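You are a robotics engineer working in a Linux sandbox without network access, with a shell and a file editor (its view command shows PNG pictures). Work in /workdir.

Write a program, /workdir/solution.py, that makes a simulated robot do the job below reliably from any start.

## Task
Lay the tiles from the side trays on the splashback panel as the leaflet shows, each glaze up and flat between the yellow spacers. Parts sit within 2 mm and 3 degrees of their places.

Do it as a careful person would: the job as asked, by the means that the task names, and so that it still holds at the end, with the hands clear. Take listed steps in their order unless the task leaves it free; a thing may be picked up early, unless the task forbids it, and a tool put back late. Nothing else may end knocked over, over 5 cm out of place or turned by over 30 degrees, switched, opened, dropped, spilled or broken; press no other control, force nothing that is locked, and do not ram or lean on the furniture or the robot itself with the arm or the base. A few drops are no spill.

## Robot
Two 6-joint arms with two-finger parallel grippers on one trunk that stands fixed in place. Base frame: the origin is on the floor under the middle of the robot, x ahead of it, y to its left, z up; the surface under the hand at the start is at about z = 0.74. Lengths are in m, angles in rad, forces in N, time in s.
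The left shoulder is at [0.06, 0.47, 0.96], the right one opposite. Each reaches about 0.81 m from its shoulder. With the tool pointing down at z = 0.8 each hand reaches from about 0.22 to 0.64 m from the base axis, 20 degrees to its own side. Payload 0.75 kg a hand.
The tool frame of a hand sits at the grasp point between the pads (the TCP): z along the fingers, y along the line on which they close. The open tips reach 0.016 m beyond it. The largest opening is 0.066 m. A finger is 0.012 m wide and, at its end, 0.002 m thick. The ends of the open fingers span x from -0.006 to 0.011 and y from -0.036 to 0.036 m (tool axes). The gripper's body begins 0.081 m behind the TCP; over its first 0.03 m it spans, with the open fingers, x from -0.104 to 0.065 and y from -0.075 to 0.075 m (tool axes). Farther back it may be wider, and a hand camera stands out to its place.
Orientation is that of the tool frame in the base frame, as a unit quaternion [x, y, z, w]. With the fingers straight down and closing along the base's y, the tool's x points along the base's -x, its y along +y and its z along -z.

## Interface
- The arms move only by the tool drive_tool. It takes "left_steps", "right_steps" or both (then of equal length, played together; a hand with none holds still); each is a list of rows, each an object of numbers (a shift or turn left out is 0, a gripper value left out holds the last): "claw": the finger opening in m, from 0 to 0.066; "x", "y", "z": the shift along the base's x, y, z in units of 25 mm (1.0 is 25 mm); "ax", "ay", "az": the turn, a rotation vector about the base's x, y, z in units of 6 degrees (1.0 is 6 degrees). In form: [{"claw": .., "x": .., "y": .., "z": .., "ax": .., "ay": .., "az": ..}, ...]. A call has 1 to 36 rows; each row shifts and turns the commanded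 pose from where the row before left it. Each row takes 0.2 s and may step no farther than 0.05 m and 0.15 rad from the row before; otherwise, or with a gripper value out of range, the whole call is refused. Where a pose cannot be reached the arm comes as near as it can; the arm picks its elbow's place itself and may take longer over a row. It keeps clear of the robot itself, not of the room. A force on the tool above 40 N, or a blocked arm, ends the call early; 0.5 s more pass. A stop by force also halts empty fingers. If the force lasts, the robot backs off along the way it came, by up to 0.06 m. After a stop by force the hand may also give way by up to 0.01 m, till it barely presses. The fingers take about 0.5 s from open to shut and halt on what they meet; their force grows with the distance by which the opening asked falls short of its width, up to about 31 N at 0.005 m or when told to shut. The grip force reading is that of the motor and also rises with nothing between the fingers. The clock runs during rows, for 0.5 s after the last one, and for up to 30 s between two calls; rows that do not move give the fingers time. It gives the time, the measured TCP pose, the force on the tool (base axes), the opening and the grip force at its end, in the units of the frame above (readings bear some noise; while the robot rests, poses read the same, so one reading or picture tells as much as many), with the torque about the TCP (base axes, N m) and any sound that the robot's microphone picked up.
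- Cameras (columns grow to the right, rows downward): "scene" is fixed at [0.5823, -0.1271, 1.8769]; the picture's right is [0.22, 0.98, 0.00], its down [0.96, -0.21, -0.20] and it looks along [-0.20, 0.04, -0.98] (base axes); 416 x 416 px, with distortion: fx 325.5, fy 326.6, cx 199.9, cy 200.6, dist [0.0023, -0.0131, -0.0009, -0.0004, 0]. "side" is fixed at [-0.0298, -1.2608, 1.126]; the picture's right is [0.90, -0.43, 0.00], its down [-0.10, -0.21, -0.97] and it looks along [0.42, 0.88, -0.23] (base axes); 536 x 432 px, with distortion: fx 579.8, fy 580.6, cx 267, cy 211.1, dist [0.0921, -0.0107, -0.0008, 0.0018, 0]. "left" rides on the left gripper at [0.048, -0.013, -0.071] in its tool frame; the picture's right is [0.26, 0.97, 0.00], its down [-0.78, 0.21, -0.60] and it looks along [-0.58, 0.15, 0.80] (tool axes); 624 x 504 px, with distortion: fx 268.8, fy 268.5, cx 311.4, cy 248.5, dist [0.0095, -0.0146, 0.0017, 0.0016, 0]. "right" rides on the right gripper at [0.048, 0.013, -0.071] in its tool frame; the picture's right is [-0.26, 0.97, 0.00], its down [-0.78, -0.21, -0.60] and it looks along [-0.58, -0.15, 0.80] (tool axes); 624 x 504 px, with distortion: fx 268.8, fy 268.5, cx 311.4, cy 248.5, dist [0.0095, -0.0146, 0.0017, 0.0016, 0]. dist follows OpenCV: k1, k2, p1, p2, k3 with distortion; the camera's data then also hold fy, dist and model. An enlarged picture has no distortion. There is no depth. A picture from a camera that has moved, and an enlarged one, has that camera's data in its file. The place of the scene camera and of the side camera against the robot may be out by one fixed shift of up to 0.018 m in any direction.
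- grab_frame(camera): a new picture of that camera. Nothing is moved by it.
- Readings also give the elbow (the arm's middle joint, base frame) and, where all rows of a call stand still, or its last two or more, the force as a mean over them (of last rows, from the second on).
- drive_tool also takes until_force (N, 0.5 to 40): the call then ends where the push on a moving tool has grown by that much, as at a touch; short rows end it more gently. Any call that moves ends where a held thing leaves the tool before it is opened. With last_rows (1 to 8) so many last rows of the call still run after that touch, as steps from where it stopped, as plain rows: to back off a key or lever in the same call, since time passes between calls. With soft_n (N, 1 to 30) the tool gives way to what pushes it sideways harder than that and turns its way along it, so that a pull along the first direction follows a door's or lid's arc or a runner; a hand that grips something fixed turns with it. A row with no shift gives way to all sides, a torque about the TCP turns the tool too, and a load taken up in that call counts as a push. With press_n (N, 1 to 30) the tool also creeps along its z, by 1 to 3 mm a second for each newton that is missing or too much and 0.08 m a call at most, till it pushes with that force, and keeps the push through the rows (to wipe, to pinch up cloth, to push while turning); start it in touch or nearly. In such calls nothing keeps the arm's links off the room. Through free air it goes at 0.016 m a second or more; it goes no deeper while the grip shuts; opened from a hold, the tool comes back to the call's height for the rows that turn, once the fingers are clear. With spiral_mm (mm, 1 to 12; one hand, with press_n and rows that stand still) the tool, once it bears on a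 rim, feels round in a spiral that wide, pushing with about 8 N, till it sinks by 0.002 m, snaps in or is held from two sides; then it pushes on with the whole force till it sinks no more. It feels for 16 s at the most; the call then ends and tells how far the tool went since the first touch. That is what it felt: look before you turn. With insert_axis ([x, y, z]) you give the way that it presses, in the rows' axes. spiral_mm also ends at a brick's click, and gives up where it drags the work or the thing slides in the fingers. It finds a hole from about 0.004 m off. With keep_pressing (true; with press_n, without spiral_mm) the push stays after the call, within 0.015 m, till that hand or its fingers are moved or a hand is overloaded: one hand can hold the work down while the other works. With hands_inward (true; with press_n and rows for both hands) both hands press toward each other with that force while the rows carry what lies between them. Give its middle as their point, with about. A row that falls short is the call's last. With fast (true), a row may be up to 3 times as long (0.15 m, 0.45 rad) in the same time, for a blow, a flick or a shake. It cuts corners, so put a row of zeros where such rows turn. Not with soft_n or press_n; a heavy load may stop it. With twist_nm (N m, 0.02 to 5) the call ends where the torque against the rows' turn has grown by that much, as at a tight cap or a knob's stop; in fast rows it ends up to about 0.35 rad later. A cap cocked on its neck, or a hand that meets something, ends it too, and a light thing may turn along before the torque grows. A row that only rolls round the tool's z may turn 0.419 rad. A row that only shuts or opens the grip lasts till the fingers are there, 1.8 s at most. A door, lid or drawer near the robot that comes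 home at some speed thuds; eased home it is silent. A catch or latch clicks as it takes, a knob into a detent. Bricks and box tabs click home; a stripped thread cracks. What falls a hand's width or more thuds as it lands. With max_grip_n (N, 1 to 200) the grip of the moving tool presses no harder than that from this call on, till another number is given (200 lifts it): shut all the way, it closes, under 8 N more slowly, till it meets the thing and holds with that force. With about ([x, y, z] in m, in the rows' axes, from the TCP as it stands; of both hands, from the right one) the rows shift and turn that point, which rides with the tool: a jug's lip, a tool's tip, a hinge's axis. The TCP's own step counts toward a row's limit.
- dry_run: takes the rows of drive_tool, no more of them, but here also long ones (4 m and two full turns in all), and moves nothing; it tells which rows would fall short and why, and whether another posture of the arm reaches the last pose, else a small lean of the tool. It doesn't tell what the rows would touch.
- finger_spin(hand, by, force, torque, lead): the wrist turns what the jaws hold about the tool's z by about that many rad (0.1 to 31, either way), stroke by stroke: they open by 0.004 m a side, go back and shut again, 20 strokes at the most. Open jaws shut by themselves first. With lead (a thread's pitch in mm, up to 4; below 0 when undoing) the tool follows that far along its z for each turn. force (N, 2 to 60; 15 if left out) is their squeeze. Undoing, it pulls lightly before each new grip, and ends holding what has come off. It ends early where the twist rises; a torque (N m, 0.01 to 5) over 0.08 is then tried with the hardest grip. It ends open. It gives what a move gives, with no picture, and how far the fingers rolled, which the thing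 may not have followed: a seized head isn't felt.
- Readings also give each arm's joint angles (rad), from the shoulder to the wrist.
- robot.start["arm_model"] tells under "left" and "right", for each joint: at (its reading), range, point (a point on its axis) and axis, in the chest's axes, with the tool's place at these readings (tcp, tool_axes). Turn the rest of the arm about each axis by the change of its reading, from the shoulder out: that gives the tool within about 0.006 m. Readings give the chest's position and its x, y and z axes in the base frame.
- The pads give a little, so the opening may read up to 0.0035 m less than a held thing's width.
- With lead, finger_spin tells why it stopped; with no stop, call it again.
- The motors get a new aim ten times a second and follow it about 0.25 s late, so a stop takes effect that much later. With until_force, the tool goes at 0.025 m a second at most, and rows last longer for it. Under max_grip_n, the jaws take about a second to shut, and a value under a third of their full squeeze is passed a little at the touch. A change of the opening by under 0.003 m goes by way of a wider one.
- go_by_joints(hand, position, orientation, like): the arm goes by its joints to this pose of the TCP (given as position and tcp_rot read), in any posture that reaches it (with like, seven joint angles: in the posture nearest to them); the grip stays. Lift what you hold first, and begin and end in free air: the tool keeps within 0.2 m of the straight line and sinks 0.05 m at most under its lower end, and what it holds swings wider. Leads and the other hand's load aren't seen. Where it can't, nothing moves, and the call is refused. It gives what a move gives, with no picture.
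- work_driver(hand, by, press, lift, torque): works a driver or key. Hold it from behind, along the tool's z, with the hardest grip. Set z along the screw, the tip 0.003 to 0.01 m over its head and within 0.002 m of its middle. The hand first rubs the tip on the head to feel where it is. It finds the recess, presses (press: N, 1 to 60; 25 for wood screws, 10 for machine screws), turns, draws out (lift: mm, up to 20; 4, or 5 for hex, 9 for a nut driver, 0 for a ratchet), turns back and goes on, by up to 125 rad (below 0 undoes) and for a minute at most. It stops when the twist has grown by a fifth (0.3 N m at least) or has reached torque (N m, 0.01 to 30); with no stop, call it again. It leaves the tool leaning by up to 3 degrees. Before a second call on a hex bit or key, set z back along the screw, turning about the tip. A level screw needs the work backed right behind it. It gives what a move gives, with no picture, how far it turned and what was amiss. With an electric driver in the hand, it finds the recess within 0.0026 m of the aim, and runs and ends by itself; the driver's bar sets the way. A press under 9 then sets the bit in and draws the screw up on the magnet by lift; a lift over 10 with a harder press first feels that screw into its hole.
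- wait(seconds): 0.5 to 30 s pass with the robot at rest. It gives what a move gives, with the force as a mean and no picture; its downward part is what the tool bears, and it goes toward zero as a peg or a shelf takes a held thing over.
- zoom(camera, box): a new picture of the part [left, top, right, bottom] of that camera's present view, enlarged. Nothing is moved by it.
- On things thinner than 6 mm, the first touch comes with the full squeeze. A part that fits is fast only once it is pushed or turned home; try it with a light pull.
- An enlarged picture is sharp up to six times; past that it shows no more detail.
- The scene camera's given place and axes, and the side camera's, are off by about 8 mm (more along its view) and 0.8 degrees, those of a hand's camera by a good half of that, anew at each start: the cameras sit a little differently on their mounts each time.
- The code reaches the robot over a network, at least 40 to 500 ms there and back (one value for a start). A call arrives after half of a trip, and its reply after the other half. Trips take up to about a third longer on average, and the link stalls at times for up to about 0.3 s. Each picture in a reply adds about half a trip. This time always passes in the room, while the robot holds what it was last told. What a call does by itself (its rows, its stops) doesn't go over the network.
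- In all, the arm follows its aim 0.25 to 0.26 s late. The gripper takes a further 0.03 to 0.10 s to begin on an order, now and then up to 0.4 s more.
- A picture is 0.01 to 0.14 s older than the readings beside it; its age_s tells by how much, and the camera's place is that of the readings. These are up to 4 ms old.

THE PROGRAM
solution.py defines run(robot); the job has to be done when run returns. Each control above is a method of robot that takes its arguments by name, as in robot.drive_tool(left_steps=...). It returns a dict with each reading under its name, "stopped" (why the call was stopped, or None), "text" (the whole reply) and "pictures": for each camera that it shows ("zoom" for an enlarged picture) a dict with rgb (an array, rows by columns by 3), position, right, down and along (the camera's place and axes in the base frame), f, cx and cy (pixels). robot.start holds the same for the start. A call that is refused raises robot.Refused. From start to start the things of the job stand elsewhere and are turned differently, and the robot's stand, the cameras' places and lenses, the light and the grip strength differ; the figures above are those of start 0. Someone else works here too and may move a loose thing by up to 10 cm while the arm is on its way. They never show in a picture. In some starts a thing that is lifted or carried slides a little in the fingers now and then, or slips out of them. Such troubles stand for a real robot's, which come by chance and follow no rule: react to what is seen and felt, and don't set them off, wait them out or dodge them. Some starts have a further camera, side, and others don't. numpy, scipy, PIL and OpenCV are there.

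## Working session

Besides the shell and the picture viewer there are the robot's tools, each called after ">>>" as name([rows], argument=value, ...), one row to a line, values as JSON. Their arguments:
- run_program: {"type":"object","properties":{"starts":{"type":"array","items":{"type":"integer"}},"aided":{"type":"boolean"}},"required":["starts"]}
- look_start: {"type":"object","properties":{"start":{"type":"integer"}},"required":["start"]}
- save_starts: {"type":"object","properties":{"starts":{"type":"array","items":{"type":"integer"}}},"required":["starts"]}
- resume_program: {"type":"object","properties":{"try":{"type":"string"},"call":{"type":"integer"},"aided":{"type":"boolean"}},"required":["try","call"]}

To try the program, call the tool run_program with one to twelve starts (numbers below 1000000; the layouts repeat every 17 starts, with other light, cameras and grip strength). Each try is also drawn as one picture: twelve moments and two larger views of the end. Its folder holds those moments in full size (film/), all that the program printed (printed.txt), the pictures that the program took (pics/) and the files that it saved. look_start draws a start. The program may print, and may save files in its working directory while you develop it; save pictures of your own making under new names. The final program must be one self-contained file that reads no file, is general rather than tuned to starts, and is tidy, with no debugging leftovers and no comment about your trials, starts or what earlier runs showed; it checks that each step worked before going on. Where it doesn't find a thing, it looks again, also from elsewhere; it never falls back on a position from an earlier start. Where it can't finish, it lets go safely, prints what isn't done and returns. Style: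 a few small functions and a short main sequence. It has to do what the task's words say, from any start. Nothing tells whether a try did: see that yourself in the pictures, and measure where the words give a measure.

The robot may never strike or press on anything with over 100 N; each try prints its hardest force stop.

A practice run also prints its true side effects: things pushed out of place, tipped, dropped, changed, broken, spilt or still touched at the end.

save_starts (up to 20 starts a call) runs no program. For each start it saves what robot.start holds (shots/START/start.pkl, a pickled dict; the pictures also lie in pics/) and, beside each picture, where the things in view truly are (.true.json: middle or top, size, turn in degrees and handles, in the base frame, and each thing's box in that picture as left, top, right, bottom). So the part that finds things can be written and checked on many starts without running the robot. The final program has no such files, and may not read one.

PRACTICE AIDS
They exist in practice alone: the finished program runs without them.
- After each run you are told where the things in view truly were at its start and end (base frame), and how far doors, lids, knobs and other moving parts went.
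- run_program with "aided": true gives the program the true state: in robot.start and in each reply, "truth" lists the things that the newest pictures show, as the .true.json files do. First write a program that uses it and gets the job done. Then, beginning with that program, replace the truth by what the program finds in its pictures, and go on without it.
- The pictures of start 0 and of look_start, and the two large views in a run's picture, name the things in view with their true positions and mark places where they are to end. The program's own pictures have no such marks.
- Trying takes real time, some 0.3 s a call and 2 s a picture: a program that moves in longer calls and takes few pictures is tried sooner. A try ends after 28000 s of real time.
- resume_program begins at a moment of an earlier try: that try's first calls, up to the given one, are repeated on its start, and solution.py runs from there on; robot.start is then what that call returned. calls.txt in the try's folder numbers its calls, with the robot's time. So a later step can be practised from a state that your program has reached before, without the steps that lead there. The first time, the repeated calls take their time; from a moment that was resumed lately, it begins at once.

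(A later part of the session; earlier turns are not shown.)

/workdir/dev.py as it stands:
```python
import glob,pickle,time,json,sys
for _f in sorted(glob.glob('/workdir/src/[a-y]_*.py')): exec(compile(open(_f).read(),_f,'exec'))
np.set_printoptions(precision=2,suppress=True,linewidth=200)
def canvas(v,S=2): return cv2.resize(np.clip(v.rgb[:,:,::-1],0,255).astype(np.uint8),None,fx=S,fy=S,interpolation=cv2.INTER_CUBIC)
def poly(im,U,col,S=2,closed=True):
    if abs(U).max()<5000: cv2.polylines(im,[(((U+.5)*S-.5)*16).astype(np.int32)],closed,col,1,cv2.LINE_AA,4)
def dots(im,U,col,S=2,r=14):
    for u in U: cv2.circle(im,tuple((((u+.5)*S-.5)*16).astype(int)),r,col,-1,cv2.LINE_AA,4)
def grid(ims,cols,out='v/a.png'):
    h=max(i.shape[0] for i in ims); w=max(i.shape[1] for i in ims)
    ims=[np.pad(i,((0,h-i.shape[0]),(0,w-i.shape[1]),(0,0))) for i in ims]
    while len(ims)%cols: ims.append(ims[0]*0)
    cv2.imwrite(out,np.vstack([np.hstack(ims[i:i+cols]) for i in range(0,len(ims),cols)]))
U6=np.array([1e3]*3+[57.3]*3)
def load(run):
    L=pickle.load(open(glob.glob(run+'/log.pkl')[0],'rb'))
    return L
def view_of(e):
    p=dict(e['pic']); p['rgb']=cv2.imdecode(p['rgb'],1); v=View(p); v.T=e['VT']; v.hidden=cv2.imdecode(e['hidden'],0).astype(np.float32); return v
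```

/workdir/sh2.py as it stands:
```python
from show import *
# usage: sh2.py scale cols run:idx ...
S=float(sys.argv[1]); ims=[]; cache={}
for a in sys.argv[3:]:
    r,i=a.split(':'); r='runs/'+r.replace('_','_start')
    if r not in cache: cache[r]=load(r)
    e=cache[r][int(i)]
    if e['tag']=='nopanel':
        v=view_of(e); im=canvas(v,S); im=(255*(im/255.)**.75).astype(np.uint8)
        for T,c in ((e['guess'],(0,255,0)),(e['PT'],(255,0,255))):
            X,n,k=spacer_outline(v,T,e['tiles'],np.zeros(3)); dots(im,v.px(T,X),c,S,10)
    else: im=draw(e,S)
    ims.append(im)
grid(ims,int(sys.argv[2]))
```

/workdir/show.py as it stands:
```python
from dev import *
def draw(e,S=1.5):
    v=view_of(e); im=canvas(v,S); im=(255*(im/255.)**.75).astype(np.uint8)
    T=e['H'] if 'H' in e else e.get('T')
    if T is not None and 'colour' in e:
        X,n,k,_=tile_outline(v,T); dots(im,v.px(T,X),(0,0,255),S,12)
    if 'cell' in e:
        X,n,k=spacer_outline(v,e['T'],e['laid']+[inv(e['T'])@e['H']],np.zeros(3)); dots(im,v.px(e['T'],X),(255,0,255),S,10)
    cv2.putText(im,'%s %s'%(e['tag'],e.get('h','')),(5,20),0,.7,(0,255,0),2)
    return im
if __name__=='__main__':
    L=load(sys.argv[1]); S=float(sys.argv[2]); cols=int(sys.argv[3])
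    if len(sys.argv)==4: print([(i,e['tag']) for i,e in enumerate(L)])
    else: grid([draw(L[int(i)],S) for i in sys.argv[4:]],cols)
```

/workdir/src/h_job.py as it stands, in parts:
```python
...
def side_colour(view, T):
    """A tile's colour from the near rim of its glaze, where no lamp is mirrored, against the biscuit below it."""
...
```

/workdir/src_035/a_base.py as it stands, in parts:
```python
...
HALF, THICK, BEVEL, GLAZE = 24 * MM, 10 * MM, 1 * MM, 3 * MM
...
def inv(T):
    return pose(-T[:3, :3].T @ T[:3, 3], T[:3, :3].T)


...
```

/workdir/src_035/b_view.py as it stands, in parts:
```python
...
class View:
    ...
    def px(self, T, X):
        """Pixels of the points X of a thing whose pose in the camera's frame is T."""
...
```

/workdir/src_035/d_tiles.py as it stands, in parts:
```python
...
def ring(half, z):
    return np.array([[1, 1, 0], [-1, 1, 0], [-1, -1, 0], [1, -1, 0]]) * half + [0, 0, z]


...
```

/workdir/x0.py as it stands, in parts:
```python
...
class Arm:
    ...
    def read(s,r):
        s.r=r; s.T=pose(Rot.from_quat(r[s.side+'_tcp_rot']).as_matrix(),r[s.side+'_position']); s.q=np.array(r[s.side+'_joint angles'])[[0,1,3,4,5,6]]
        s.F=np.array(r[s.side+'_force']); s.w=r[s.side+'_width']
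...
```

```bash
cd /workdir; cat > res.sh <<'E'
#!/bin/bash
# res.sh run "cell": notes of the fill that ended with this RESULT
python3 - "$@" <<'P'
import sys,re
L=open('runs/%s/notes.txt'%sys.argv[1].replace('_','_start')).read().split('\n')
idx=[i for i,l in enumerate(L) if l.startswith('RESULT')]
k=[j for j,i in enumerate(idx) if L[i].startswith('RESULT '+sys.argv[2])][0]
a=idx[k-1]+1 if k else 0
out=[re.sub(r'\[ ','[',re.sub(' +',' ',l))[:int(sys.argv[4]) if len(sys.argv)>4 else 140] for l in L[a:idx[k]+1]]
n=int(sys.argv[3]) if len(sys.argv)>3 else 40
print('\n'.join(out[:n]+(['...',out[-1]] if len(out)>n else [])))
P
E
chmod +x res.sh; grep -H "False log" runs/035_*/notes.txt | cut -c1-100; ./res.sh 035_97 "(1, 1)" 48
```

```text
runs/035_start102/notes.txt:RESULT (1, 0) None 7 False log 245 329
runs/035_start102/notes.txt:RESULT (0, 1) None 7 False log 400 465
runs/035_start102/notes.txt:RESULT (0, 0) None 7 False log 465 534
runs/035_start105/notes.txt:RESULT (1, 1) None 7 False log 231 388
runs/035_start105/notes.txt:RESULT (0, 2) corner 7 False log 472 522
runs/035_start105/notes.txt:RESULT (0, 1) own 7 False log 522 570
runs/035_start105/notes.txt:RESULT (0, 0) own 7 False log 570 618
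runs/035_start96/notes.txt:RESULT (0, 0) own 7 False log 384 544
runs/035_start97/notes.txt:RESULT (1, 1) None 4 False log 260 333
runs/035_start98/notes.txt:RESULT (0, 1) corner 7 False log 391 472
runs/035_start99/notes.txt:RESULT (0, 0) None 7 False log 402 459
MOVE (1, 1) bare right stage [525. -254. -78.01] lean 18 back 1 t 1113.3
 examine 0 1.00 [1.98 -7.08 4.08 -1.54 -15.85 -2.43]
 on panel [83.66 -49.42 -12.92 -12.24 -12.27 -80.69]
MOVE (1, 1) bare right stage [518.48 -257.41 -79.89] lean 18 back 1 t 1118.5
 spot 0.89 [1.5 -1.2 -0.83 -0.11 1.16 0.02] 0.51
 pick 0.82 [-0.47 -1.07 -0.19 -0.68 0.29 -0.21] bare [104. 96. 77.] [102. 91. 74.] [143. 132. 106.] [-11.2, -8.9, 4.9]
 pick 0.78 [-1.4 0.18 0.15 -0.37 0.27 -0.45] bare [95. 87. 70.] [93. 86. 68.] [152. 140. 114.] [-4.7, -2.7, 3.4]
 held 1.00 1.00 [-3.21 0.1 1. 0.09 -5.7 -0.12] depth 6.3 0.0468
MOVE (1, 1) bare right direct [373.25 0. 0. ] lean 48 back 13 t 1142.4
 spot 0.84 [11.26 -2.49 -5.65 0.43 -3.8 1.15] 1.07
 wide 0 0.56 0.70 [-6.59 0.43 7.52 -1.06 3.2 -1.74]
 wide 1 0.56 0.84 [0.28 -2.89 4.58 -0.61 -0.07 0.09]
 pick 0.56 [-1.13 -2.32 -4.42 0.43 -0.24 0.59] bare [37. 41. 30.] [37. 41. 29.] [201. 186. 156.] [-3.1, -9.6, 6.2]
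TROUBLE a tile was lost from sight 1148.5
STEEP 39 [510.66 220.24 92.73]
survey 8 bar*0.377,-0.003(0.72 0.85 0.78) whi*0.515,0.233(-1.00 1.00 1.00) unshown []
MOVE (1, 1) bare right stage [377. -3. 0.] lean 18 back 1 t 1157.1
 examine 0 0.78 [-1.16 3.52 -5.15 -0.25 6.07 -0.23]
 examine 1 0.88 [9.54 5.59 -3.36 0.11 -0.92 -0.26]
 on panel [-59.7 216.57 -20.36 0.8 -0.64 88.95]
MOVE (1, 1) bare right stage [371.41 6.54 89.75] lean 18 back 1 t 1176.9
 spot 1.00 [-0.23 -0.14 0.01 -0.03 0.16 0.08] 1.11
 pick 1.00 [0.6 0.14 0.04 -0.02 -0.25 -0.01] bare [63. 61. 46.] [60. 58. 44.] [166. 154. 126.] [-0.5, -1.1, 4.0]
 pick 1.00 [-0.01 -0.15 -0.13 -0.06 0.12 -0.01] bare [67. 65. 50.] [65. 63. 48.] [174. 162. 132.] [0.2, 1.6, 4.6]
 held 0.98 0.00 [0.11 0.15 0.15 0.11 -0.14 -0.18] depth 4.3 0.0468
MOVE (1, 1) bare right direct [373.25 0. 0. ] lean 48 back 13 t 1200.3
 spot 0.84 [10.25 -2.57 -6.26 0.62 -4.36 1.5 ] 0.05
 wide 0 0.21 0.86 [3.63 3.55 6.28 -1.33 2.17 -1.63]
 wide 1 0.21 0.83 [1.29 1.18 5.86 -0.89 -0.38 0.26]
 pick 0.21 [1.13 0.38 3.4 0.62 -0.49 -0.13] black [87. 113. 95.] [88. 114. 96.] [44. 50. 39.] [-2.8, -9.9, 6.8]
TROUBLE a tile was lost from sight 1206.3
STEEP 39 [510.2 220.17 92.61]
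survey 8 bar*0.376,-0.003(0.71 0.85 0.78) whi*0.515,0.233(-1.00 1.00 1.00) unshown []
MOVE (1, 1) bare right stage [375.5 -3. 0. ] lean 18 back 1 t 1214.8
 examine 0 0.79 [-2.1 4.8 -4.34 0.19 -0.1 -0.21]
 examine 1 0.84 [9.98 4.99 -2.81 0.54 -0.46 -0.11]
TROUBLE a stray tile was not made out 1234.4
STEEP 39 [510.61 220.36 92.87]
survey 8 bar*0.376,-0.003(0.71 0.85 0.78) whi*0.515,0.233(-1.00 1.00 1.00) unshown []
MOVE (1, 1) bare right stage [375.5 -3. 0. ] lean 18 back 1 t 1244.2
 examine 0 0.79 [-1.49 4.11 -4.32 1.14 0.95 0.38]
 on panel [-57.17 211.1 -21.32 1.15 0.94 -0.42]
MOVE (1, 1) bare right stage [374.01 1.11 0.38] lean 18 back 1 t 1257.3
 screened 0.78 1.00
 spot 1.00 [0.18 -0.34 -0.59 0.11 -1.19 -0.01] 0.35
 pick 1.00 [-1.34 0.55 -0.12 0.6 0.02 0.3 ] bare [62. 62. 50.] [62. 63. 50.] [137. 125. 100.] [1.0, 2.7, 4.7]
 pick 1.00 [-0.29 0.38 0.4 0.17 0.16 0.07] bare [53. 54. 42.] [55. 56. 45.] [127. 116. 93.] [-4.4, -9.2, 4.2]
 held 0.97 0.00 [-0.11 0. 0.15 -0.35 0.01 -0.11] depth 5.0 0.0468
...
RESULT (1, 1) None 4 False log 260 333
```

```bash
cd /workdir && python3 - <<'E'
from dev import *
L=load('runs/035_start97'); print([(i,e['tag']) for i,e in enumerate(L) if 260<=i<333 and e['tag']!='survey'])
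E
./res.sh 035_105 "(1, 1)" 36
```

```text
[(260, 'examine'), (261, 'spot'), (262, 'pick'), (263, 'pick'), (264, 'held'), (265, 'spot'), (266, 'pick'), (273, 'examine'), (274, 'examine'), (275, 'spot'), (276, 'pick'), (277, 'pick'), (278, 'held'), (279, 'spot'), (280, 'pick'), (287, 'examine'), (288, 'examine'), (295, 'examine'), (296, 'spot'), (297, 'pick'), (298, 'pick'), (299, 'held'), (300, 'spot'), (301, 'pick'), (308, 'examine'), (309, 'spot'), (310, 'pick'), (311, 'pick'), (312, 'held'), (313, 'spot'), (314, 'pick'), (315, 'pick'), (316, 'held'), (317, 'turn'), (324, 'examine'), (325, 'spot'), (326, 'pick'), (327, 'pick'), (328, 'held'), (329, 'spot'), (330, 'pick'), (331, 'pick'), (332, 'held')]
MOVE (1, 1) bare right stage [341.37 -4.84 -42. ] lean 18 back 1 t 890.8
 examine 0 0.86 [0.56 -1.96 -3.33 0.2 0.59 0.36]
 on panel [-70.39 210.29 -20.33 0.41 0.49 -41.69]
MOVE (1, 1) bare right direct [530. -286. 99.01] lean 48 back 13 t 895.2
 examine 0 0.72 [7.38 -1.63 -1.48 0.51 5.87 -0.82]
TROUBLE a stray tile was not made out 904.1
survey 8 bar*0.340,-0.007(0.71 0.76 0.77) bar*0.530,-0.286(0.71 0.84 0.78) bla*0.487,0.279(0.68 0.31 1.05) unshown []
MOVE (1, 1) bare left stage [340.47 -6.68 -41.65] lean 18 back 1 t 914.4
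 spot 0.82 [-0.9 1.35 -3.34 0.08 -0.35 -0.15] 0.74
 pick 1.00 [0.23 -0.04 -0.21 -0.04 0.53 -0.15] bare [78. 75. 59.] [76. 73. 57.] [131. 120. 97.] [1.3, -2.9, 4.5]
 pick 0.97 [-0.07 -0.21 0.15 -0.04 0.19 0.12] bare [74. 70. 55.] [71. 67. 52.] [116. 107. 86.] [-1.4, 4.3, 5.3]
 held 1.00 0.00 [-0.03 -0.04 0.19 0.19 0. 0.1 ] depth 4.2 0.0468
MOVE (1, 1) bare right direct [352.87 0. 0. ] lean 48 back 13 t 943.1
 spot 1.00 [-0.34 -1.21 2.05 -0. -0.49 -0.33] 1.05
 wide 0 0.75 0.75 [-0.75 -0.35 0.44 0.16 -0.02 0.01]
 wide 1 0.75 1.00 [0.34 -0.3 0.21 0.17 0.07 0. ]
 pick 1.00 [-0.34 0.3 -0.21 -0.17 -0.07 -0. ] bare [32. 35. 24.] [33. 36. 26.] [179. 168. 142.] [-3.7, -11.1, 5.8]
 wide 0 0.73 0.73 [-1.05 0.11 0.64 -0.12 -0.01 -0.16]
 wide 1 0.73 1.00 [0.53 0.17 0.35 -0.01 -0.06 0.02]
 pick 1.00 [-0.53 -0.17 -0.35 0.01 0.06 -0.02] bare [21. 24. 16.] [21. 25. 16.] [156. 147. 124.] [-4.0, -10.2, 5.8]
 held 0.88 0.88 [-1.35 0. 5.35 -0.07 -11.69 -0.06] depth 8.1 0.0468
MOVE (1, 1) bare right stage [530. -286. 9.] lean 22 back 0 t 974.1
 examine 0 0.78 [0.06 0.46 -4.57 0.85 0.13 -0.49]
 on panel [118.92 -68.71 -21.57 0.84 0.19 8.47]
MOVE (1, 1) bare right stage [529.99 -285.54 -81.5 ] lean 18 back 1 t 978.7
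 spot 1.00 [3.98 -2.5 -0.67 -0.04 -0.81 -0.36] 1.09
 pick 0.97 [-0.43 -0.23 -0.16 0.19 -0.02 0.03] bare [54. 52. 42.] [53. 50. 41.] [101. 94. 78.] [0.2, 0.7, 4.2]
 pick 1.00 [-0.44 0.21 0.04 -0.05 0.17 0.09] bare [53. 50. 41.] [51. 49. 40.] [96. 89. 73.] [2.7, 1.5, 3.8]
 held 1.00 0.00 [-0.06 -0.01 0.31 -0.15 -0.08 0.11] depth 4.3 0.047
MOVE (1, 1) bare right direct [352.87 -80. 0. ] lean 48 back 13 t 1007.6
 spot 0.85 [0.45 -0.16 0.99 0.08 -0.23 0.12] 0.55
 pick 0.76 [-0.01 -0.02 -0.54 0.04 -0.01 0.14] bare [32. 33. 24.] [31. 33. 23.] [163. 152. 130.] [-4.0, -8.3, 5.7]
 wide 0 0.74 0.74 [-0.19 -0.11 0.07 0.02 -0.36 -0.25]
 wide 1 0.74 1.00 [1.02 -0.03 -0.03 -0.01 -0.07 0.02]
 pick 1.00 [-1.02 0.03 0.03 0.01 0.07 -0.02] bare [26. 29. 20.] [27. 30. 21.] [168. 157. 134.] [-3.1, -8.1, 6.5]
 held 0.96 0.96 [-0.48 0.02 5.02 -0.03 -11.8 -0.05] depth 7.7 0.0468
...
RESULT (1, 1) None 7 False log 231 388
```

```bash
cd /workdir && ./res.sh 035_105 "(1, 1)" 200 110 | tail -n +37 | grep -v -E "pick|wide|on panel" | head -70; python3 sh2.py 1.0 3 035_97:265 035_97:266 035_97:273 035_97:274 035_97:280 035_97:317
```

```text
 turn [1.77 1.42 -1.79 -0.43 -0.43 0.89] [0.6 0.95 1.69 1.62 1.21 0.56] [-8.4, -7.9, 12.0]
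survey 8 whi*0.301,-0.078(0.73 1.10 0.99) bla*0.353,0.000(0.73 0.71 0.77) bla*0.487,0.279(0.68 0.31 1.05) unsh
MOVE (1, 1) blue left stage [486.5 279.5 81.01] lean 18 back 1 t 1039.5
 examine 0 0.99 [2.64 -0.23 -0.38 -0.37 2.17 1. ]
MOVE (1, 1) blue left stage [487.14 282.07 82. ] lean 18 back 1 t 1051.0
 spot 0.97 [0.44 0.4 -0.39 0.14 -0.59 0.15] 0.54
 held 1.00 0.00 [-0.01 -0.05 -0.02 -0.07 0.01 -0.03] depth 5.4 0.047
TROUBLE no blue tile can be brought to its place 1072.2
survey 8 whi*0.301,-0.078(0.74 1.10 0.99) bla*0.353,0.000(0.73 0.70 0.77) bla*0.350,0.079(0.48 0.41 1.05) unsh
 close [430.5 -418.5] 3
 close [408. -486.] 4
 close [364.5 -396. ] 1
 close [342. -463.5] 1
 close [641.06 -190.79] 2
 close [432.5 -419.5] 1
 close [538.91 -191.79] 1
 close [430. -418.5] 4
 close [386.5 -330. ] 2
 close [364. -396.] 1
 close [350. 0.5] 3
 close [299. -79.] 2
 close [646.7 172.01] 5
 close [350. 2.5] 4
 close [348.5 79. ] 2
 close [436.82 116.87] 1
 close [436.8 167.85] 2
TROUBLE no blue tile can be brought to its place 1150.2
survey 8 whi*0.301,-0.078(0.74 1.10 0.99) bla*0.353,0.000(0.73 0.70 0.77) bla*0.350,0.080(0.49 0.37 1.04) unsh
 close [430.5 -418.5] 3
 close [408. -486.] 4
 close [364.5 -396. ] 1
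 close [641.17 -190.71] 2
 close [432.5 -419.5] 1
 close [538.89 -190.47] 1
 close [386.5 -328.5] 2
 close [430. -418.5] 4
 close [364. -396.] 1
 close [350. 0.5] 3
 close [299. -79.] 2
 close [646.82 171.88] 5
 close [351.5 2.5] 3
 close [350. 79.] 1
 close [436.77 116.88] 1
 close [436.74 167.85] 2
TROUBLE no blue tile can be brought to its place 1220.8
survey 8 whi*0.301,-0.078(0.74 1.10 0.99) bla*0.353,0.000(0.73 0.70 0.77) bla*0.352,0.081(0.48 0.40 1.05) unsh
 close [372. -391.5] 9
 close [414. -483.] 6
 close [348. -459.] 8
 close [643.96 -187.92] 3
 close [431. -416.5] 4
 close [540.14 -190.49] 1
 close [385. -330.] 4
 close [427. -418.5] 7
 close [361. -396.] 4
 close [350. -2.5] 4
 close [299. -80.5] 3
 close [356. 2.5] 4
 close [353. 80.5] 1
 close [439.64 170.66] 3
 close [439.67 118.29] 3
TROUBLE no blue tile can be brought to its place 1291.7
survey 8 whi*0.301,-0.078(0.74 1.10 0.99) bla*0.353,0.000(0.73 0.70 0.77) bla*0.350,0.080(0.48 0.37 1.05) unsh
 close [414. -483.] 6
 close [372. -391.5] 9
 close [348. -459.] 8
 close [644.05 -187.96] 3
 close [431. -416.5] 4
 close [540.14 -190.42] 1
 close [385. -330.] 4
```

View /workdir/v/a.png

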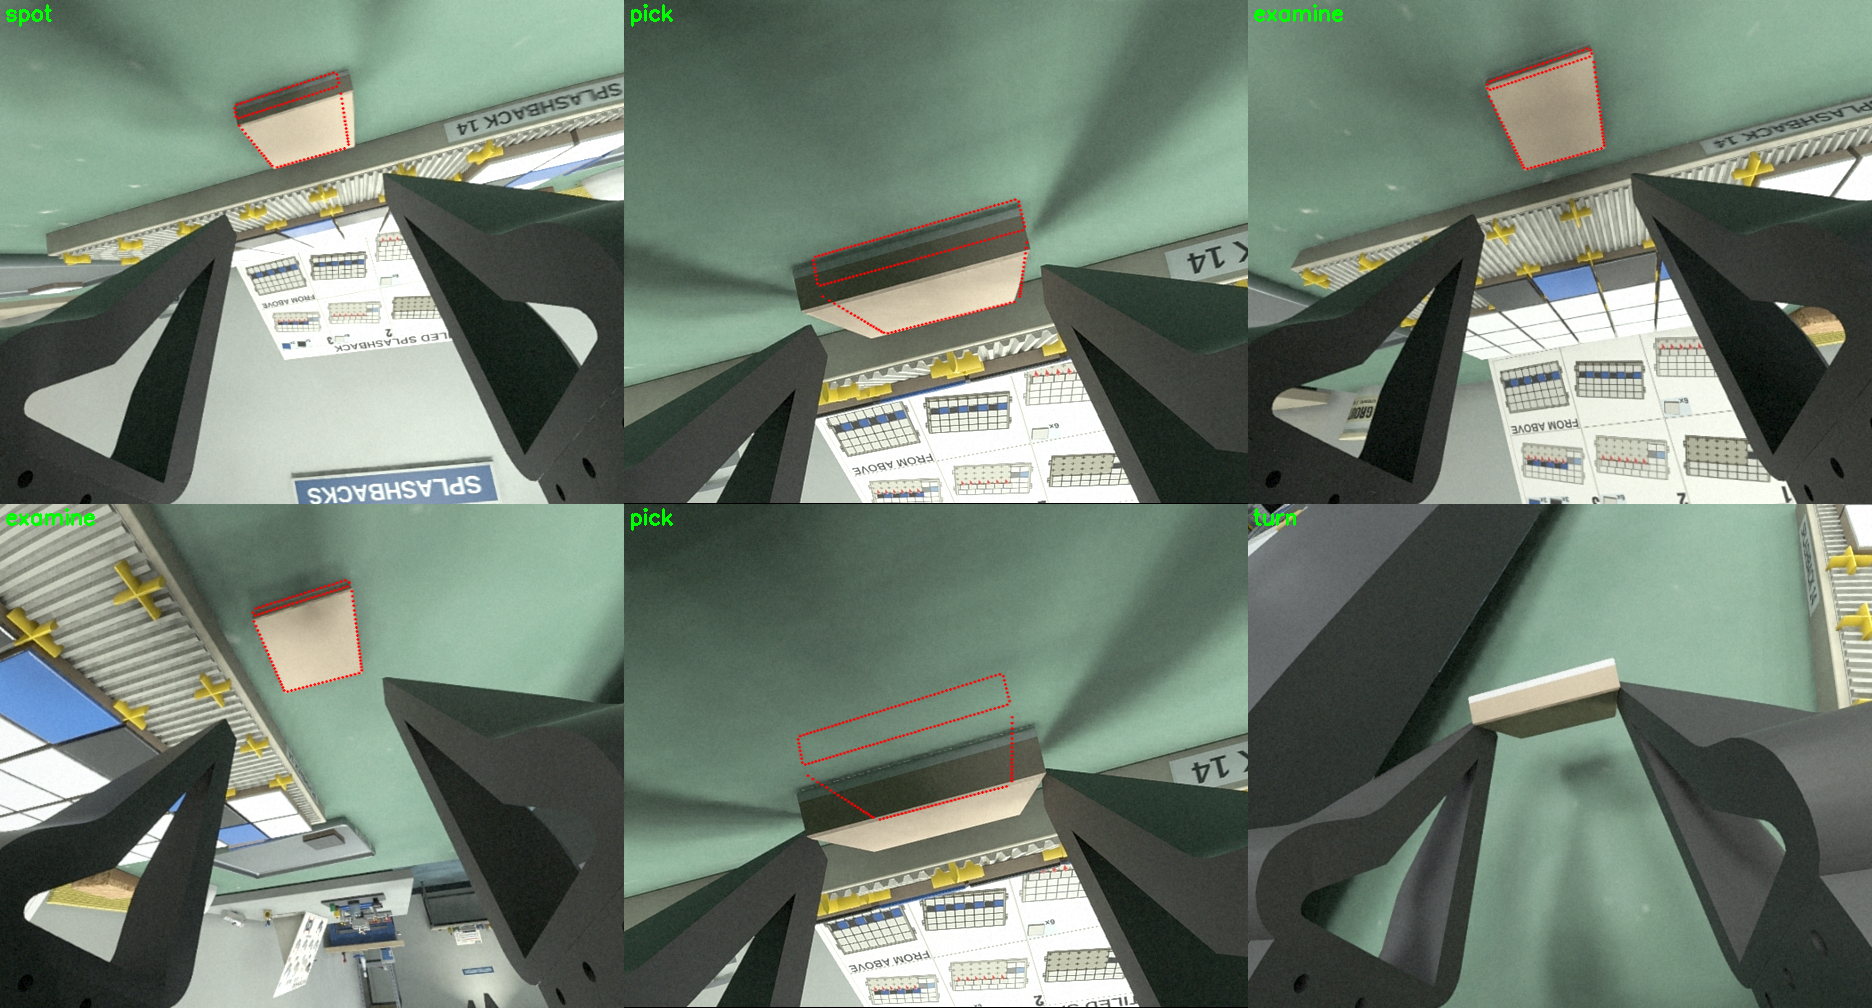

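```bash
cd /workdir && python3 - <<'E'
from show import *
L=load('runs/035_start105'); H=[i for i,e in enumerate(L) if 231<=i<280 and e['tag']=='held']; print(H)
ims=[]
for i in H[:4]:
    e=L[i]; v=view_of(e); print(i,side_colour(v,e['T']),v.note2,inv(e['T'])[:3,3]*1e3); ims.append(draw(e,1))
grid(ims,4)
E
./res.sh 035_102 "(1, 0)" 30 ; grep -n "RESULT" runs/035_start102/notes.txt | sed -n 5,13p
```

```text
[242, 246, 251, 255, 267]
242 bare (array([87., 82., 64.], dtype=float32), array([88., 83., 64.], dtype=float32), array([102.,  94.,  76.], dtype=float32)) [-68.38 -13.19  76.78]
246 black (array([36., 37., 27.], dtype=float32), array([40., 41., 30.], dtype=float32), array([202., 204., 191.], dtype=float32)) [-92.97   8.43  47.51]
251 bare (array([101.,  95.,  76.], dtype=float32), array([101.,  94.,  75.], dtype=float32), array([94., 88., 73.], dtype=float32)) [-63.88   8.52  73.88]
255 bare (array([35., 35., 26.], dtype=float32), array([37., 38., 28.], dtype=float32), array([184., 176., 154.], dtype=float32)) [-94.02   8.47  47.91]
MOVE (1, 0) bare left stage [357.09 -22.87 -12. ] lean 18 back 1 t 1193.0
 examine 0 0.79 [1.31 -1.65 -7.08 0.18 -0.88 -0.57]
 examine -1 0.99 [1.93 0.06 -9.45 0.23 1.96 -0.09]
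 on panel [-58.98 168.01 -26.45 1.9 1.22 -101.53]
MOVE (1, 0) bare left stage [356.75 -24.77 -12.09] lean 18 back 1 t 1215.9
 spot 0.87 [1.9 0.43 1.85 -0.85 -0.95 -0.36] 0.35
 pick 1.00 [-0.07 0.84 -0.76 0.43 -0.62 -0.07] bare [52. 52. 40.] [50. 50. 39.] [114. 106. 87.] [-3.9, 8.0, 5.2]
 pick 0.98 [-0.16 -0.02 -0.11 0.09 0.13 0.03] bare [43. 43. 33.] [42. 42. 33.] [99. 92. 75.] [-6.7, 15.9, 3.3]
 held 0.98 0.00 [-0.19 -0.15 -0.01 -0.22 0.03 0.12] depth 5.7 0.0469
MOVE (1, 0) bare right direct [358.1 0. 0. ] lean 48 back 13 t 1241.4
 screened 0.79 1.00
 spot 1.00 [-0.72 -0.88 0.92 0.36 0.23 -0.69] 0.99
 wide 0 0.73 0.73 [-1.09 -0.23 0.15 0.24 -0.73 0.14]
 wide 1 0.73 1.00 [0.15 -0.24 0.02 0.15 -0.05 -0.08]
 pick 1.00 [-0.15 0.24 -0.02 -0.15 0.05 0.08] black [29. 37. 31.] [29. 37. 30.] [160. 170. 159.] [-2.4, -7.3, 5.5]
 wide 0 0.72 0.72 [-1.27 -0.01 0.1 0.15 -0.67 0.24]
 wide 1 0.72 1.00 [0.09 0.09 0.05 0.08 0.03 0.03]
 pick 1.00 [-0.09 -0.09 -0.05 -0.08 -0.03 -0.03] black [24. 33. 26.] [26. 34. 28.] [169. 180. 168.] [-3.1, -7.3, 5.8]
 held 0.57 0.70 [-0.07 0.14 -0.03 0.11 -0.45 -0.14] depth 4.1 0.0469
MOVE (1, 0) black right direct [358.1 0. 0. ] lean 18 back 1 t 1277.4
 screened 0.77 1.00
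 spot 1.00 [-0.23 -1.38 0.04 -0.73 0.09 -0.5 ] 0.24
 wide 0 0.75 0.75 [-0.24 0.13 -0.16 0.24 1.38 0.04]
 wide 1 0.75 1.00 [-0.84 0.15 0.06 0.43 0.06 0.13]
 pick 1.00 [0.84 -0.15 -0.06 -0.43 -0.06 -0.13] black [54. 62. 54.] [53. 61. 54.] [114. 121. 109.] [0.6, 1.9, 3.2]
 wide 0 0.69 0.68 [0.74 0.2 -0.29 0.18 1.32 0.08]
 wide 1 0.69 1.00 [-0.05 0.18 -0.06 0.15 -0.13 0.04]
 pick 1.00 [0.05 -0.18 0.06 -0.15 0.13 -0.04] black [45. 52. 45.] [47. 55. 48.] [114. 120. 109.] [0.9, 1.6, 5.4]
 held 0.64 0.64 [0.91 0.09 -0.04 0.1 1.52 -0.07] depth 5.8 0.0469
 held 0.62 0.62 [0.01 0.02 -0.02 -0.02 0.05 0.01] depth 5.8 0.0469
...
RESULT (1, 0) None 7 False log 245 329
128:RESULT (2, 1) rim 0 True log 102 117
150:RESULT (2, 0) edge 0 True log 121 136
177:RESULT (1, 3) edge 0 True log 140 159
207:RESULT (1, 4) edge 0 True log 163 180
234:RESULT (1, 2) rim 0 True log 184 203
256:RESULT (1, 5) rim 0 True log 207 222
283:RESULT (1, 1) rim 0 True log 226 245
366:RESULT (1, 0) None 7 False log 245 329
390:RESULT (0, 3) rim 0 True log 333 349
```

View /workdir/v/a.png

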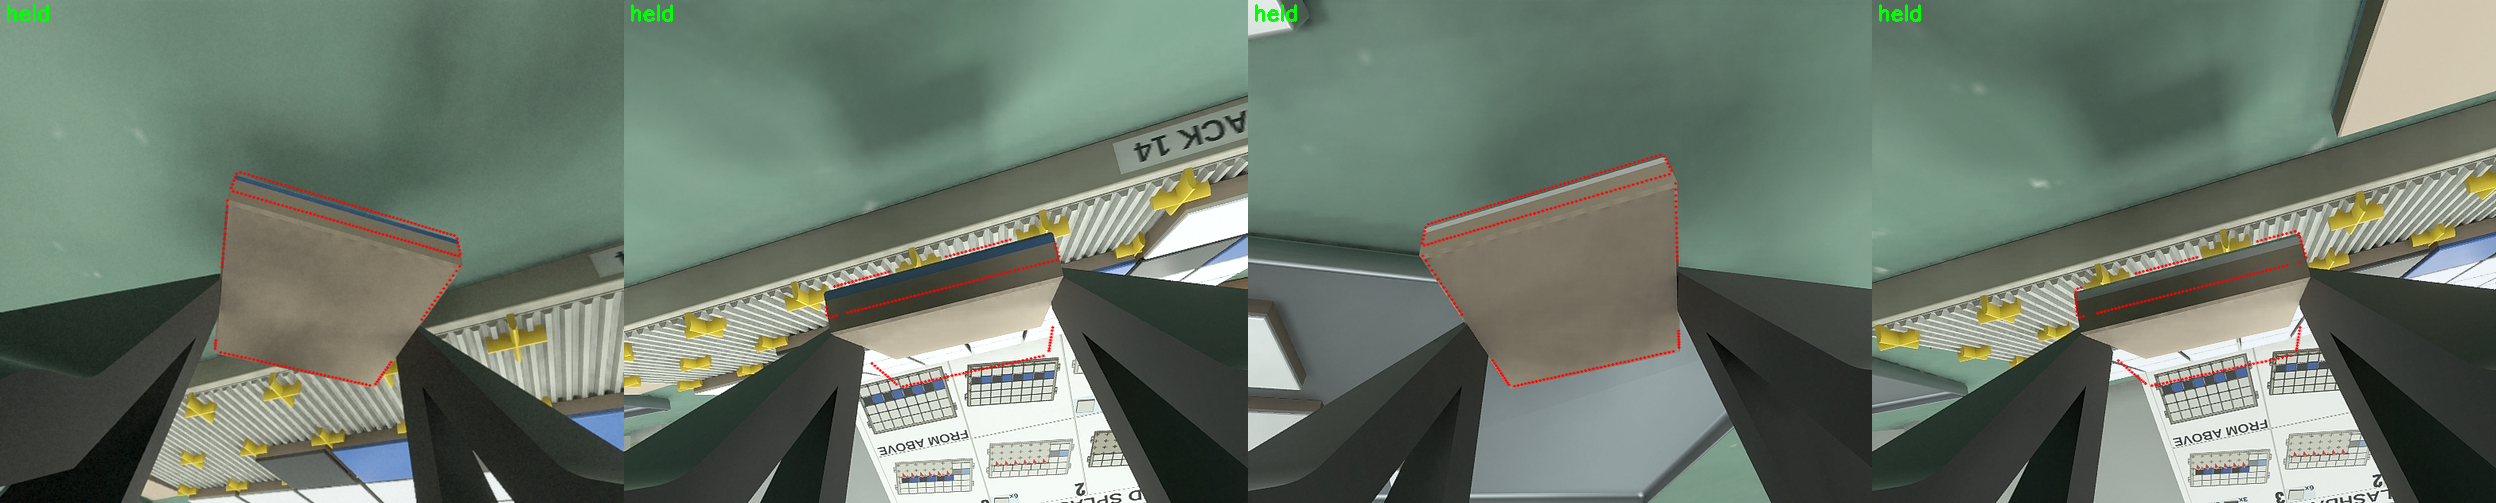

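```bash
cd /workdir && ./res.sh 035_102 "(1, 0)" 90 120 | tail -n +31 | grep -E "MOVE|laid|TROUBLE|survey|examine" | head -14; echo; ./res.sh 035_102 "(0, 1)" 12; echo; ./res.sh 035_99 "(0, 0)" 22;  echo; ./res.sh 035_98 "(0, 1)" 34; echo; ./res.sh 035_105 "(0, 2)" 14; echo; ./res.sh 035_96 "(0, 0)" 200 | grep -v -E "pick|wide|on panel|close|held| lay" | head -50
```

```text
 laid 0.58 0.70 panel 0.88 [1. 0.77 72. ] [-0.12 -0.38 0.25 -0.09 -0.01 0. ] black
TROUBLE a tile does not lie flat 1304.7
survey 7 bar*0.492,-0.168(0.64 0.71 0.76) bla*0.377,0.317(0.61 0.44 1.03) unshown []
MOVE (1, 0) bare right stage [492.07 -167.94 0. ] lean 18 back 8 t 1313.0
 examine 0 0.96 [0.83 -1.49 -2.22 -0.31 0.04 -0.73]
MOVE (1, 0) bare right stage [492.39 -168.89 -0.73] lean 18 back 1 t 1326.5
TROUBLE the fingers did not get down beside a tile 1344.2
survey 7 bar*0.492,-0.169(0.64 0.71 0.77) bla*0.377,0.317(0.61 0.44 1.04) unshown []
MOVE (1, 0) bare right stage [492.39 -168.89 89.27] lean 18 back 1 t 1352.4
TROUBLE the fingers did not get down beside a tile 1399.0
survey 7 bar*0.492,-0.169(0.64 0.71 0.77) bla*0.377,0.317(0.61 0.44 1.05) unshown []
MOVE (1, 0) bare right stage [492.39 -168.89 -0.73] lean 18 back 1 t 1407.5
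TROUBLE the fingers did not get down beside a tile 1439.1
survey 7 bar*0.492,-0.169(0.64 0.71 0.77) bla*0.377,0.317(0.62 0.44 1.04) unshown []

MOVE (0, 1) bare right stage [492.39 -168.89 -0.73] lean 18 back 1 t 1878.8
 spot 0.96 [0.87 0.36 0.46 0.27 0.89 -0.05] 0.39
 pick 0.89 [0.79 -0.67 -0.15 -0.41 0.36 -0.17] black [71. 76. 68.] [68. 73. 65.] [114. 120. 110.] [1.5, 2.4, 4.3]
 pick 0.93 [-0.26 -0.09 0.33 -0.17 0.19 -0.1 ] black [65. 70. 62.] [64. 68. 61.] [107. 113. 103.] [-8.1, -5.0, 19.8]
TROUBLE the fingers did not get down beside a tile 1905.2
survey 3 whi*0.388,-0.432(0.65 1.19 0.98) bar*0.492,-0.169(0.64 0.71 0.76) bla*0.377,0.317(0.62 0.45 1.03) unshown []
MOVE (0, 1) bare right stage [492.39 -168.89 89.27] lean 18 back 1 t 1913.4
 spot 0.89 [0.17 1.31 -0.31 0.44 -0.73 0.07] 0.13
 pick 0.93 [0.14 -0.52 -0.25 0.26 -0.65 -0.06] black [59. 65. 58.] [56. 62. 56.] [134. 142. 130.] [2.5, 1.4, 4.2]
 pick 0.93 [-0.78 0.04 0.02 0.06 0.17 0.1 ] black [62. 68. 60.] [59. 65. 58.] [134. 143. 131.] [-5.8, -4.5, 20.0]
TROUBLE the fingers did not get down beside a tile 1939.4
survey 3 whi*0.388,-0.432(0.65 1.19 0.98) bar*0.492,-0.169(0.64 0.70 0.76) bla*0.377,0.317(0.61 0.45 1.04) unshown []
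...
RESULT (0, 1) None 7 False log 400 465

MOVE (0, 0) white right direct [576. -299. -90.01] lean 18 back 1 t 1800.2
 examine 0 0.67 [-7.74 -1.5 10.8 -3.53 26.63 -2.82]
 examine 1 0.35 [0.8 -0.18 0.33 0.22 -0.3 -0.52]
TROUBLE a stray tile was not made out 1813.9
survey 1 bla*0.576,-0.299(0.31 0.46 1.04) unshown []
MOVE (0, 0) white right direct [576. -299. -90.01] lean 18 back 1 t 1823.1
 examine 0 0.64 [-3.12 -0.09 13.51 0.69 13.35 -0.16]
 examine 1 0.42 [-21.19 -0.4 -8.01 0.26 -40.61 0.3 ]
TROUBLE a stray tile was not made out 1846.2
survey 1 bla*0.576,-0.299(0.31 0.35 1.04) unshown []
MOVE (0, 0) white right direct [575.87 -299.24 -90.01] lean 18 back 1 t 1856.3
 examine 0 0.60 [-8.11 -1.27 11.79 -1.38 24.61 -1.6 ]
 examine 1 0.31 [0.45 -0.08 0.46 0.05 -0.85 -0.59]
TROUBLE a stray tile was not made out 1879.7
survey 1 bla*0.576,-0.299(0.31 0.34 1.04) unshown []
MOVE (0, 0) white right direct [575.87 -299.24 -90.01] lean 18 back 1 t 1889.5
 examine 0 0.65 [-4.62 1.81 8.19 -2.09 25.82 -3.1 ]
 examine 1 0.69 [-30.84 2.73 -2.46 -0.56 -27.97 -3.76]
TROUBLE a stray tile was not made out 1912.2
survey 1 bla*0.576,-0.299(0.31 0.35 1.04) unshown []
MOVE (0, 0) white right direct [575.87 -299.24 -90.01] lean 18 back 1 t 1921.8
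 examine 0 0.65 [-4.98 2.14 7.49 -3.07 27.91 -3.77]
...
RESULT (0, 0) None 7 False log 402 459

 spot 1.00 [-1.48 1.62 -1.26 -0.67 -0.74 0.9 ] 0.40
 pick 1.00 [0.25 0.46 -1.09 -0.55 -0.36 -0.36] white [91. 93. 88.] [68. 62. 52.] [175. 179. 173.] [2.6, 0.9, 5.3]
 pick 0.98 [0.07 0.24 -0.18 -0.1 -0.17 -0.11] white [83. 86. 81.] [64. 58. 48.] [157. 161. 154.] [2.1, 1.4, 4.7]
 held 0.96 0.00 [0.08 0.01 0.08 -0.19 -0.01 0.1 ] depth 4.5 0.0467
DROPPED corner [350.49 -556.91 764. ]
STEEP 40 [364.85 -472.51 103. ]
survey 2 whi*0.350,-0.559(0.73 1.00 1.00) unshown []
MOVE (0, 1) white right direct [350. -559. -75.01] lean 18 back 1 t 1738.3
 examine 0 1.00 [-3.06 2.3 -0.66 -2.3 -0.49 -0.1 ]
 on panel [-52.8 -332.73 -17.66 -2.28 1.1 -75.29]
MOVE (0, 1) white right direct [351.43 -555.45 14.9 ] lean 14 back 2 t 1750.2
 spot 0.99 [2.23 3.3 1.05 0.37 -2.06 0.21] 0.53
DRAG [11.03 19.03 0. ] [0.41 -0.34 -1.05] [-1.6, -1.8, 12.1]
TROUBLE stopped in row 5 (right hand): the force on the tool passed its limit at 40 N (the readings are from after the stop); the commanded 
STEEP 40 [372.86 -477.06 87.4 ]
survey 2 whi*0.350,-0.559(0.72 1.00 1.00) unshown []
MOVE (0, 1) white right direct [350. -559. -75.01] lean 18 back 1 t 1769.3
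 examine 0 1.00 [-2.89 3.6 -0.6 -2.52 -0.29 -0.43]
 on panel [-51.49 -332.56 -17.6 -2.34 1.41 -75.62]
MOVE (0, 1) white right direct [352.73 -555.27 -75.42] lean 18 back 1 t 1780.7
 spot 1.00 [0.27 0.06 -0.13 1.22 -0.27 0.18] 0.35
 pick 1.00 [-0.3 -0.95 -0.26 -1.06 -0.12 -0.16] white [92. 95. 92.] [70. 64. 53.] [163. 169. 162.] [1.9, 0.0, 5.1]
 pick 1.00 [-1.07 -0.42 0.29 -0.26 0.09 -0.08] white [88. 92. 88.] [69. 63. 52.] [157. 162. 155.] [-5.8, 1.8, 20.6]
TROUBLE the fingers did not get down beside a tile 1791.0
STEEP 40 [366.57 -472.8 101.6 ]
survey 2 whi*0.353,-0.555(0.72 1.00 1.00) unshown []
MOVE (0, 1) white right direct [352.73 -555.27 14.57] lean 14 back 2 t 1797.1
 spot 0.99 [1.7 1.44 0.7 0.15 -1.35 0.2 ] 0.02
 pick 0.94 [-0.88 -2.98 -0.26 -0.48 0.81 -0.18] white [48. 51. 47.] [27. 25. 21.] [181. 186. 180.] [2.2, -1.0, 5.2]
 wide 0 0.73 0.73 [-1.1 0.72 -0.15 0.15 0.31 0.09]
 wide 1 0.73 1.00 [-1.05 0.68 -0.25 0.18 0.1 0.18]
 pick 1.00 [1.04 -0.68 0.25 -0.18 -0.1 -0.18] white [40. 43. 40.] [26. 23. 18.] [188. 194. 185.] [-6.1, 1.8, 5.5]
TROUBLE the fingers did not close on a tile 1823.2
STEEP 40 [368.24 -473.57 98.75]
...
RESULT (0, 1) corner 7 False log 391 472

 spot 1.00 [7.15 1.56 0.46 1.12 -0.93 -0.15] 3.02
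 pick 0.77 [-0.13 -0.55 -0.03 -0.09 0.28 -0.04] white [53. 59. 57.] [40. 38. 32.] [161. 170. 165.] [-0.6, 0.2, 3.3]
 pick 0.76 [0.22 -0.17 -0.27 -0.01 -0.28 0.07] white [60. 65. 63.] [45. 43. 36.] [173. 182. 178.] [0.0, -1.0, 5.0]
 held 0.95 0.00 [-0.1 -0.03 0.11 -0.14 0.1 -0.14] depth 6.4 0.047
DROPPED corner [315.3 -476.64 764. ]
survey 3 whi*0.309,-0.480(0.63 1.03 1.00) blu*0.292,-0.026(0.60 0.76 1.58) unshown []
MOVE (0, 2) white right direct [309.5 -479.5 69.01] lean 18 back 1 t 1869.1
 examine 0 0.78 [2.11 -1.71 12.37 -15.52 -1.69 1.91]
 examine -1 0.92 [3.72 1.22 7.95 0.96 -19.64 0.58]
 on panel [-97.8 -262.7 -9.05 -2.65 -19.59 -20.25]
TROUBLE no white tile can be brought to its place 1887.7
survey 3 whi*0.313,-0.480(0.63 1.03 1.00) blu*0.292,-0.026(0.59 0.76 1.58) unshown []
TROUBLE no white tile can be brought to its place 1895.2
survey 3 whi*0.313,-0.480(0.63 1.03 1.00) blu*0.292,-0.026(0.59 0.77 1.57) unshown []
...
RESULT (0, 2) corner 7 False log 472 522

sab trouble no white tile can be brought to its place
survey 1 bla*0.369,-0.003(0.69 0.76 0.79) unshown []
TROUBLE no white tile can be brought to its place 1609.6
survey 1 bla*0.369,-0.003(0.69 0.76 0.78) unshown []
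TROUBLE no white tile can be brought to its place 1681.9
survey 1 bla*0.369,-0.003(0.69 0.76 0.78) unshown []
TROUBLE no white tile can be brought to its place 1753.4
survey 1 bla*0.369,-0.003(0.69 0.76 0.78) unshown []
TROUBLE no white tile can be brought to its place 1824.3
survey 1 bla*0.369,-0.003(0.69 0.76 0.79) unshown []
TROUBLE no white tile can be brought to its place 1896.5
survey 1 bla*0.369,-0.003(0.69 0.76 0.79) unshown []
TROUBLE no white tile can be brought to its place 1967.2
survey 1 bla*0.369,-0.003(0.69 0.76 0.78) unshown []
TROUBLE no white tile can be brought to its place 2038.3
survey 1 bla*0.369,-0.003(0.69 0.76 0.78) unshown []
RESULT (0, 0) own 7 False log 384 544
```

```bash
cd /workdir && ./res.sh 035_98 "(0, 1)" 200 | tail -n +35 | grep -v -E "pick|wide|on panel|STEEP" | head -30; grep -n -E "DROPPED|RESULT|TROUBLE" runs/035_start99/notes.txt | cut -c1-90 | sed -n 1,44p | tr '\n' ';' ; python3 - <<'E'
from show import *
ims=[]
L=load('runs/035_start99')
S=[i for i,e in enumerate(L) if e['tag']=='survey' and e['pic'] is not None]
e=L[S[-6]]; v=view_of(e); im=canvas(v,1.0); print(im.shape)
for sc,pl,g in e['found']: poly(im,v.px(inv(v.T)@pl,ring(HALF,THICK)),(0,0,255),1.0)
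ims.append(im)
E=[i for i,e in enumerate(L) if e['tag']=='examine' and e['pic'] is not None]
ims+= [draw(L[i],1) for i in E[-2:]]
L=load('runs/035_start97')
for k in (267,271):
    e=L[k]; v=view_of(e); im=canvas(v,1.0)
    for sc,pl,g in e['found']: poly(im,v.px(inv(v.T)@pl,ring(HALF,THICK)),(0,0,255),1.0)
    dots(im,v.px(inv(v.T),np.array([[.5106,.2202,.788]])),(255,0,255),1,40)
    ims.append(im)
L=load('runs/035_start98')
S=[i for i,e in enumerate(L) if e['tag']=='survey' and i>=391]
e=L[S[2]]; v=view_of(e); im=canvas(v,1.0); dots(im,v.px(inv(v.T),np.array([[.365,-.472,.788]])),(255,0,255),1,40); ims.append(im)
grid(ims,3)
E
```

```text
survey 2 whi*0.353,-0.555(0.72 0.92 1.00) unshown []
MOVE (0, 1) white right direct [352.73 -555.27 -75.42] lean 18 back 1 t 1828.8
 spot 1.00 [-9.15 3.45 -1.17 1.23 1.11 -2.85] 1.40
TROUBLE the fingers did not get down beside a tile 1846.8
survey 2 whi*0.353,-0.555(0.72 0.93 1.00) unshown []
MOVE (0, 1) white right direct [352.73 -555.27 14.57] lean 14 back 2 t 1852.9
 spot 1.00 [10.84 12.77 -0.99 1.31 -2.03 -3.3 ] 2.76
TROUBLE the fingers did not close on a tile 1882.7
survey 2 whi*0.353,-0.555(0.72 1.00 1.00) unshown []
MOVE (0, 1) white right direct [352.73 -555.27 -75.42] lean 18 back 1 t 1888.2
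 spot 1.00 [-1.5 -1.09 -0.38 0.24 0.41 -0.74] 0.30
DRAG [-5.53 21.29 0. ] [1.13 -0.61 -0.01] [-0.3, 0.9, 12.5]
 dragged [0.11 17.92 0.58] [8.3, -2.7, -2.7]
survey 2 whi*0.351,-0.555(0.73 0.92 1.00) unshown []
MOVE (0, 1) white right direct [351. -555.5 15. ] lean 8 back 3 t 1912.8
 examine 0 1.00 [4.54 5.62 -1.9 0.15 1.67 -2.08]
MOVE (0, 1) white right direct [353.93 -548.9 12.92] lean 8 back 3 t 1924.0
 spot 1.00 [0.42 0.31 0.12 0.06 0.14 -0.02] 0.67
TROUBLE the fingers did not close on a tile 1941.8
survey 2 whi*0.351,-0.558(0.71 0.92 1.00) unshown []
MOVE (0, 1) white right direct [351. -558.5 -75.01] lean 18 back 1 t 1947.5
 examine 0 1.00 [-14.07 7.03 -1.9 0.44 1.07 -3.23]
MOVE (0, 1) white right direct [354.15 -543.09 11.77] lean 8 back 3 t 1958.6
 spot 1.00 [8.86 3.5 0.59 0.71 0.34 -1.81] 2.57
TROUBLE the fingers did not close on a tile 1978.2
survey 2 whi*0.350,-0.556(0.72 1.00 1.00) unshown []
RESULT (0, 1) corner 7 False log 391 472
15:TROUBLE stopped in row 11 (right hand): the held thing left the tool; the commanded pos;40:RESULT (2, 5) own 1 True log 9 40;62:RESULT (2, 4) own 0 True log 44 59;67:DROPPED rim [ 583.91 -317.84  790.69];84:RESULT (2, 3) rim 0 True log 63 78;89:DROPPED rim [ 526.22 -294.06  797.48];96:TROUBLE a tile was lost from sight 439.8;113:RESULT (2, 2) rim 1 True log 82 105;118:DROPPED any [ 539.   -246.64  792.14];135:RESULT (2, 1) any 0 True log 109 124;140:DROPPED rim [ 475.77 -323.23  797.69];157:RESULT (2, 0) rim 0 True log 128 143;162:DROPPED corner [533.78 387.1  764.  ];173:TROUBLE the fingers did not get down beside a tile 730.2;181:TROUBLE the fingers did not get down beside a tile 785.4;214:RESULT (1, 5) corner 2 True log 147 205;218:TROUBLE a stray tile was not made out 928.5;232:RESULT (1, 4) None 1 True log 205 221;237:DROPPED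 edge [390.27 149.82 792.09];259:RESULT (1, 3) edge 0 True log 225 244;264:DROPPED rim [347.56 197.81 798.37];286:RESULT (1, 2) rim 0 True log 248 267;291:DROPPED rim [339.2  229.3  796.38];319:RESULT (1, 1) rim 0 True log 271 298;324:DROPPED edge [397.3   83.74 796.16];341:RESULT (1, 0) edge 0 True log 302 317;346:DROPPED corner [ 373.28 -326.06  764.  ];363:RESULT (0, 5) corner 0 True log 321 336;368:DROPPED rim [ 447.21 -331.12  799.05];385:RESULT (0, 4) rim 0 True log 340 355;401:RESULT (0, 3) None 0 True log 355 364;406:DROPPED edge [ 404.17 -301.17  798.55];423:RESULT (0, 2) edge 0 True log 368 383;428:DROPPED rim [ 352.4  -445.59  799.05];445:RESULT (0, 1) rim 0 True log 387 402;449:TROUBLE a stray tile was not made out 1813.9;454:TROUBLE a stray tile was not made out 1846.2;459:TROUBLE a stray tile was not made out 1879.7;464:TROUBLE a stray tile was not made out 1912.2;469:TROUBLE a stray tile was not made out 1943.6;474:TROUBLE a stray tile was not made out 1974.6;483:TROUBLE a tile is not where it was 2014.1;485:RESULT (0, 0) None 7 False log 402 459;(416, 416, 3)
```

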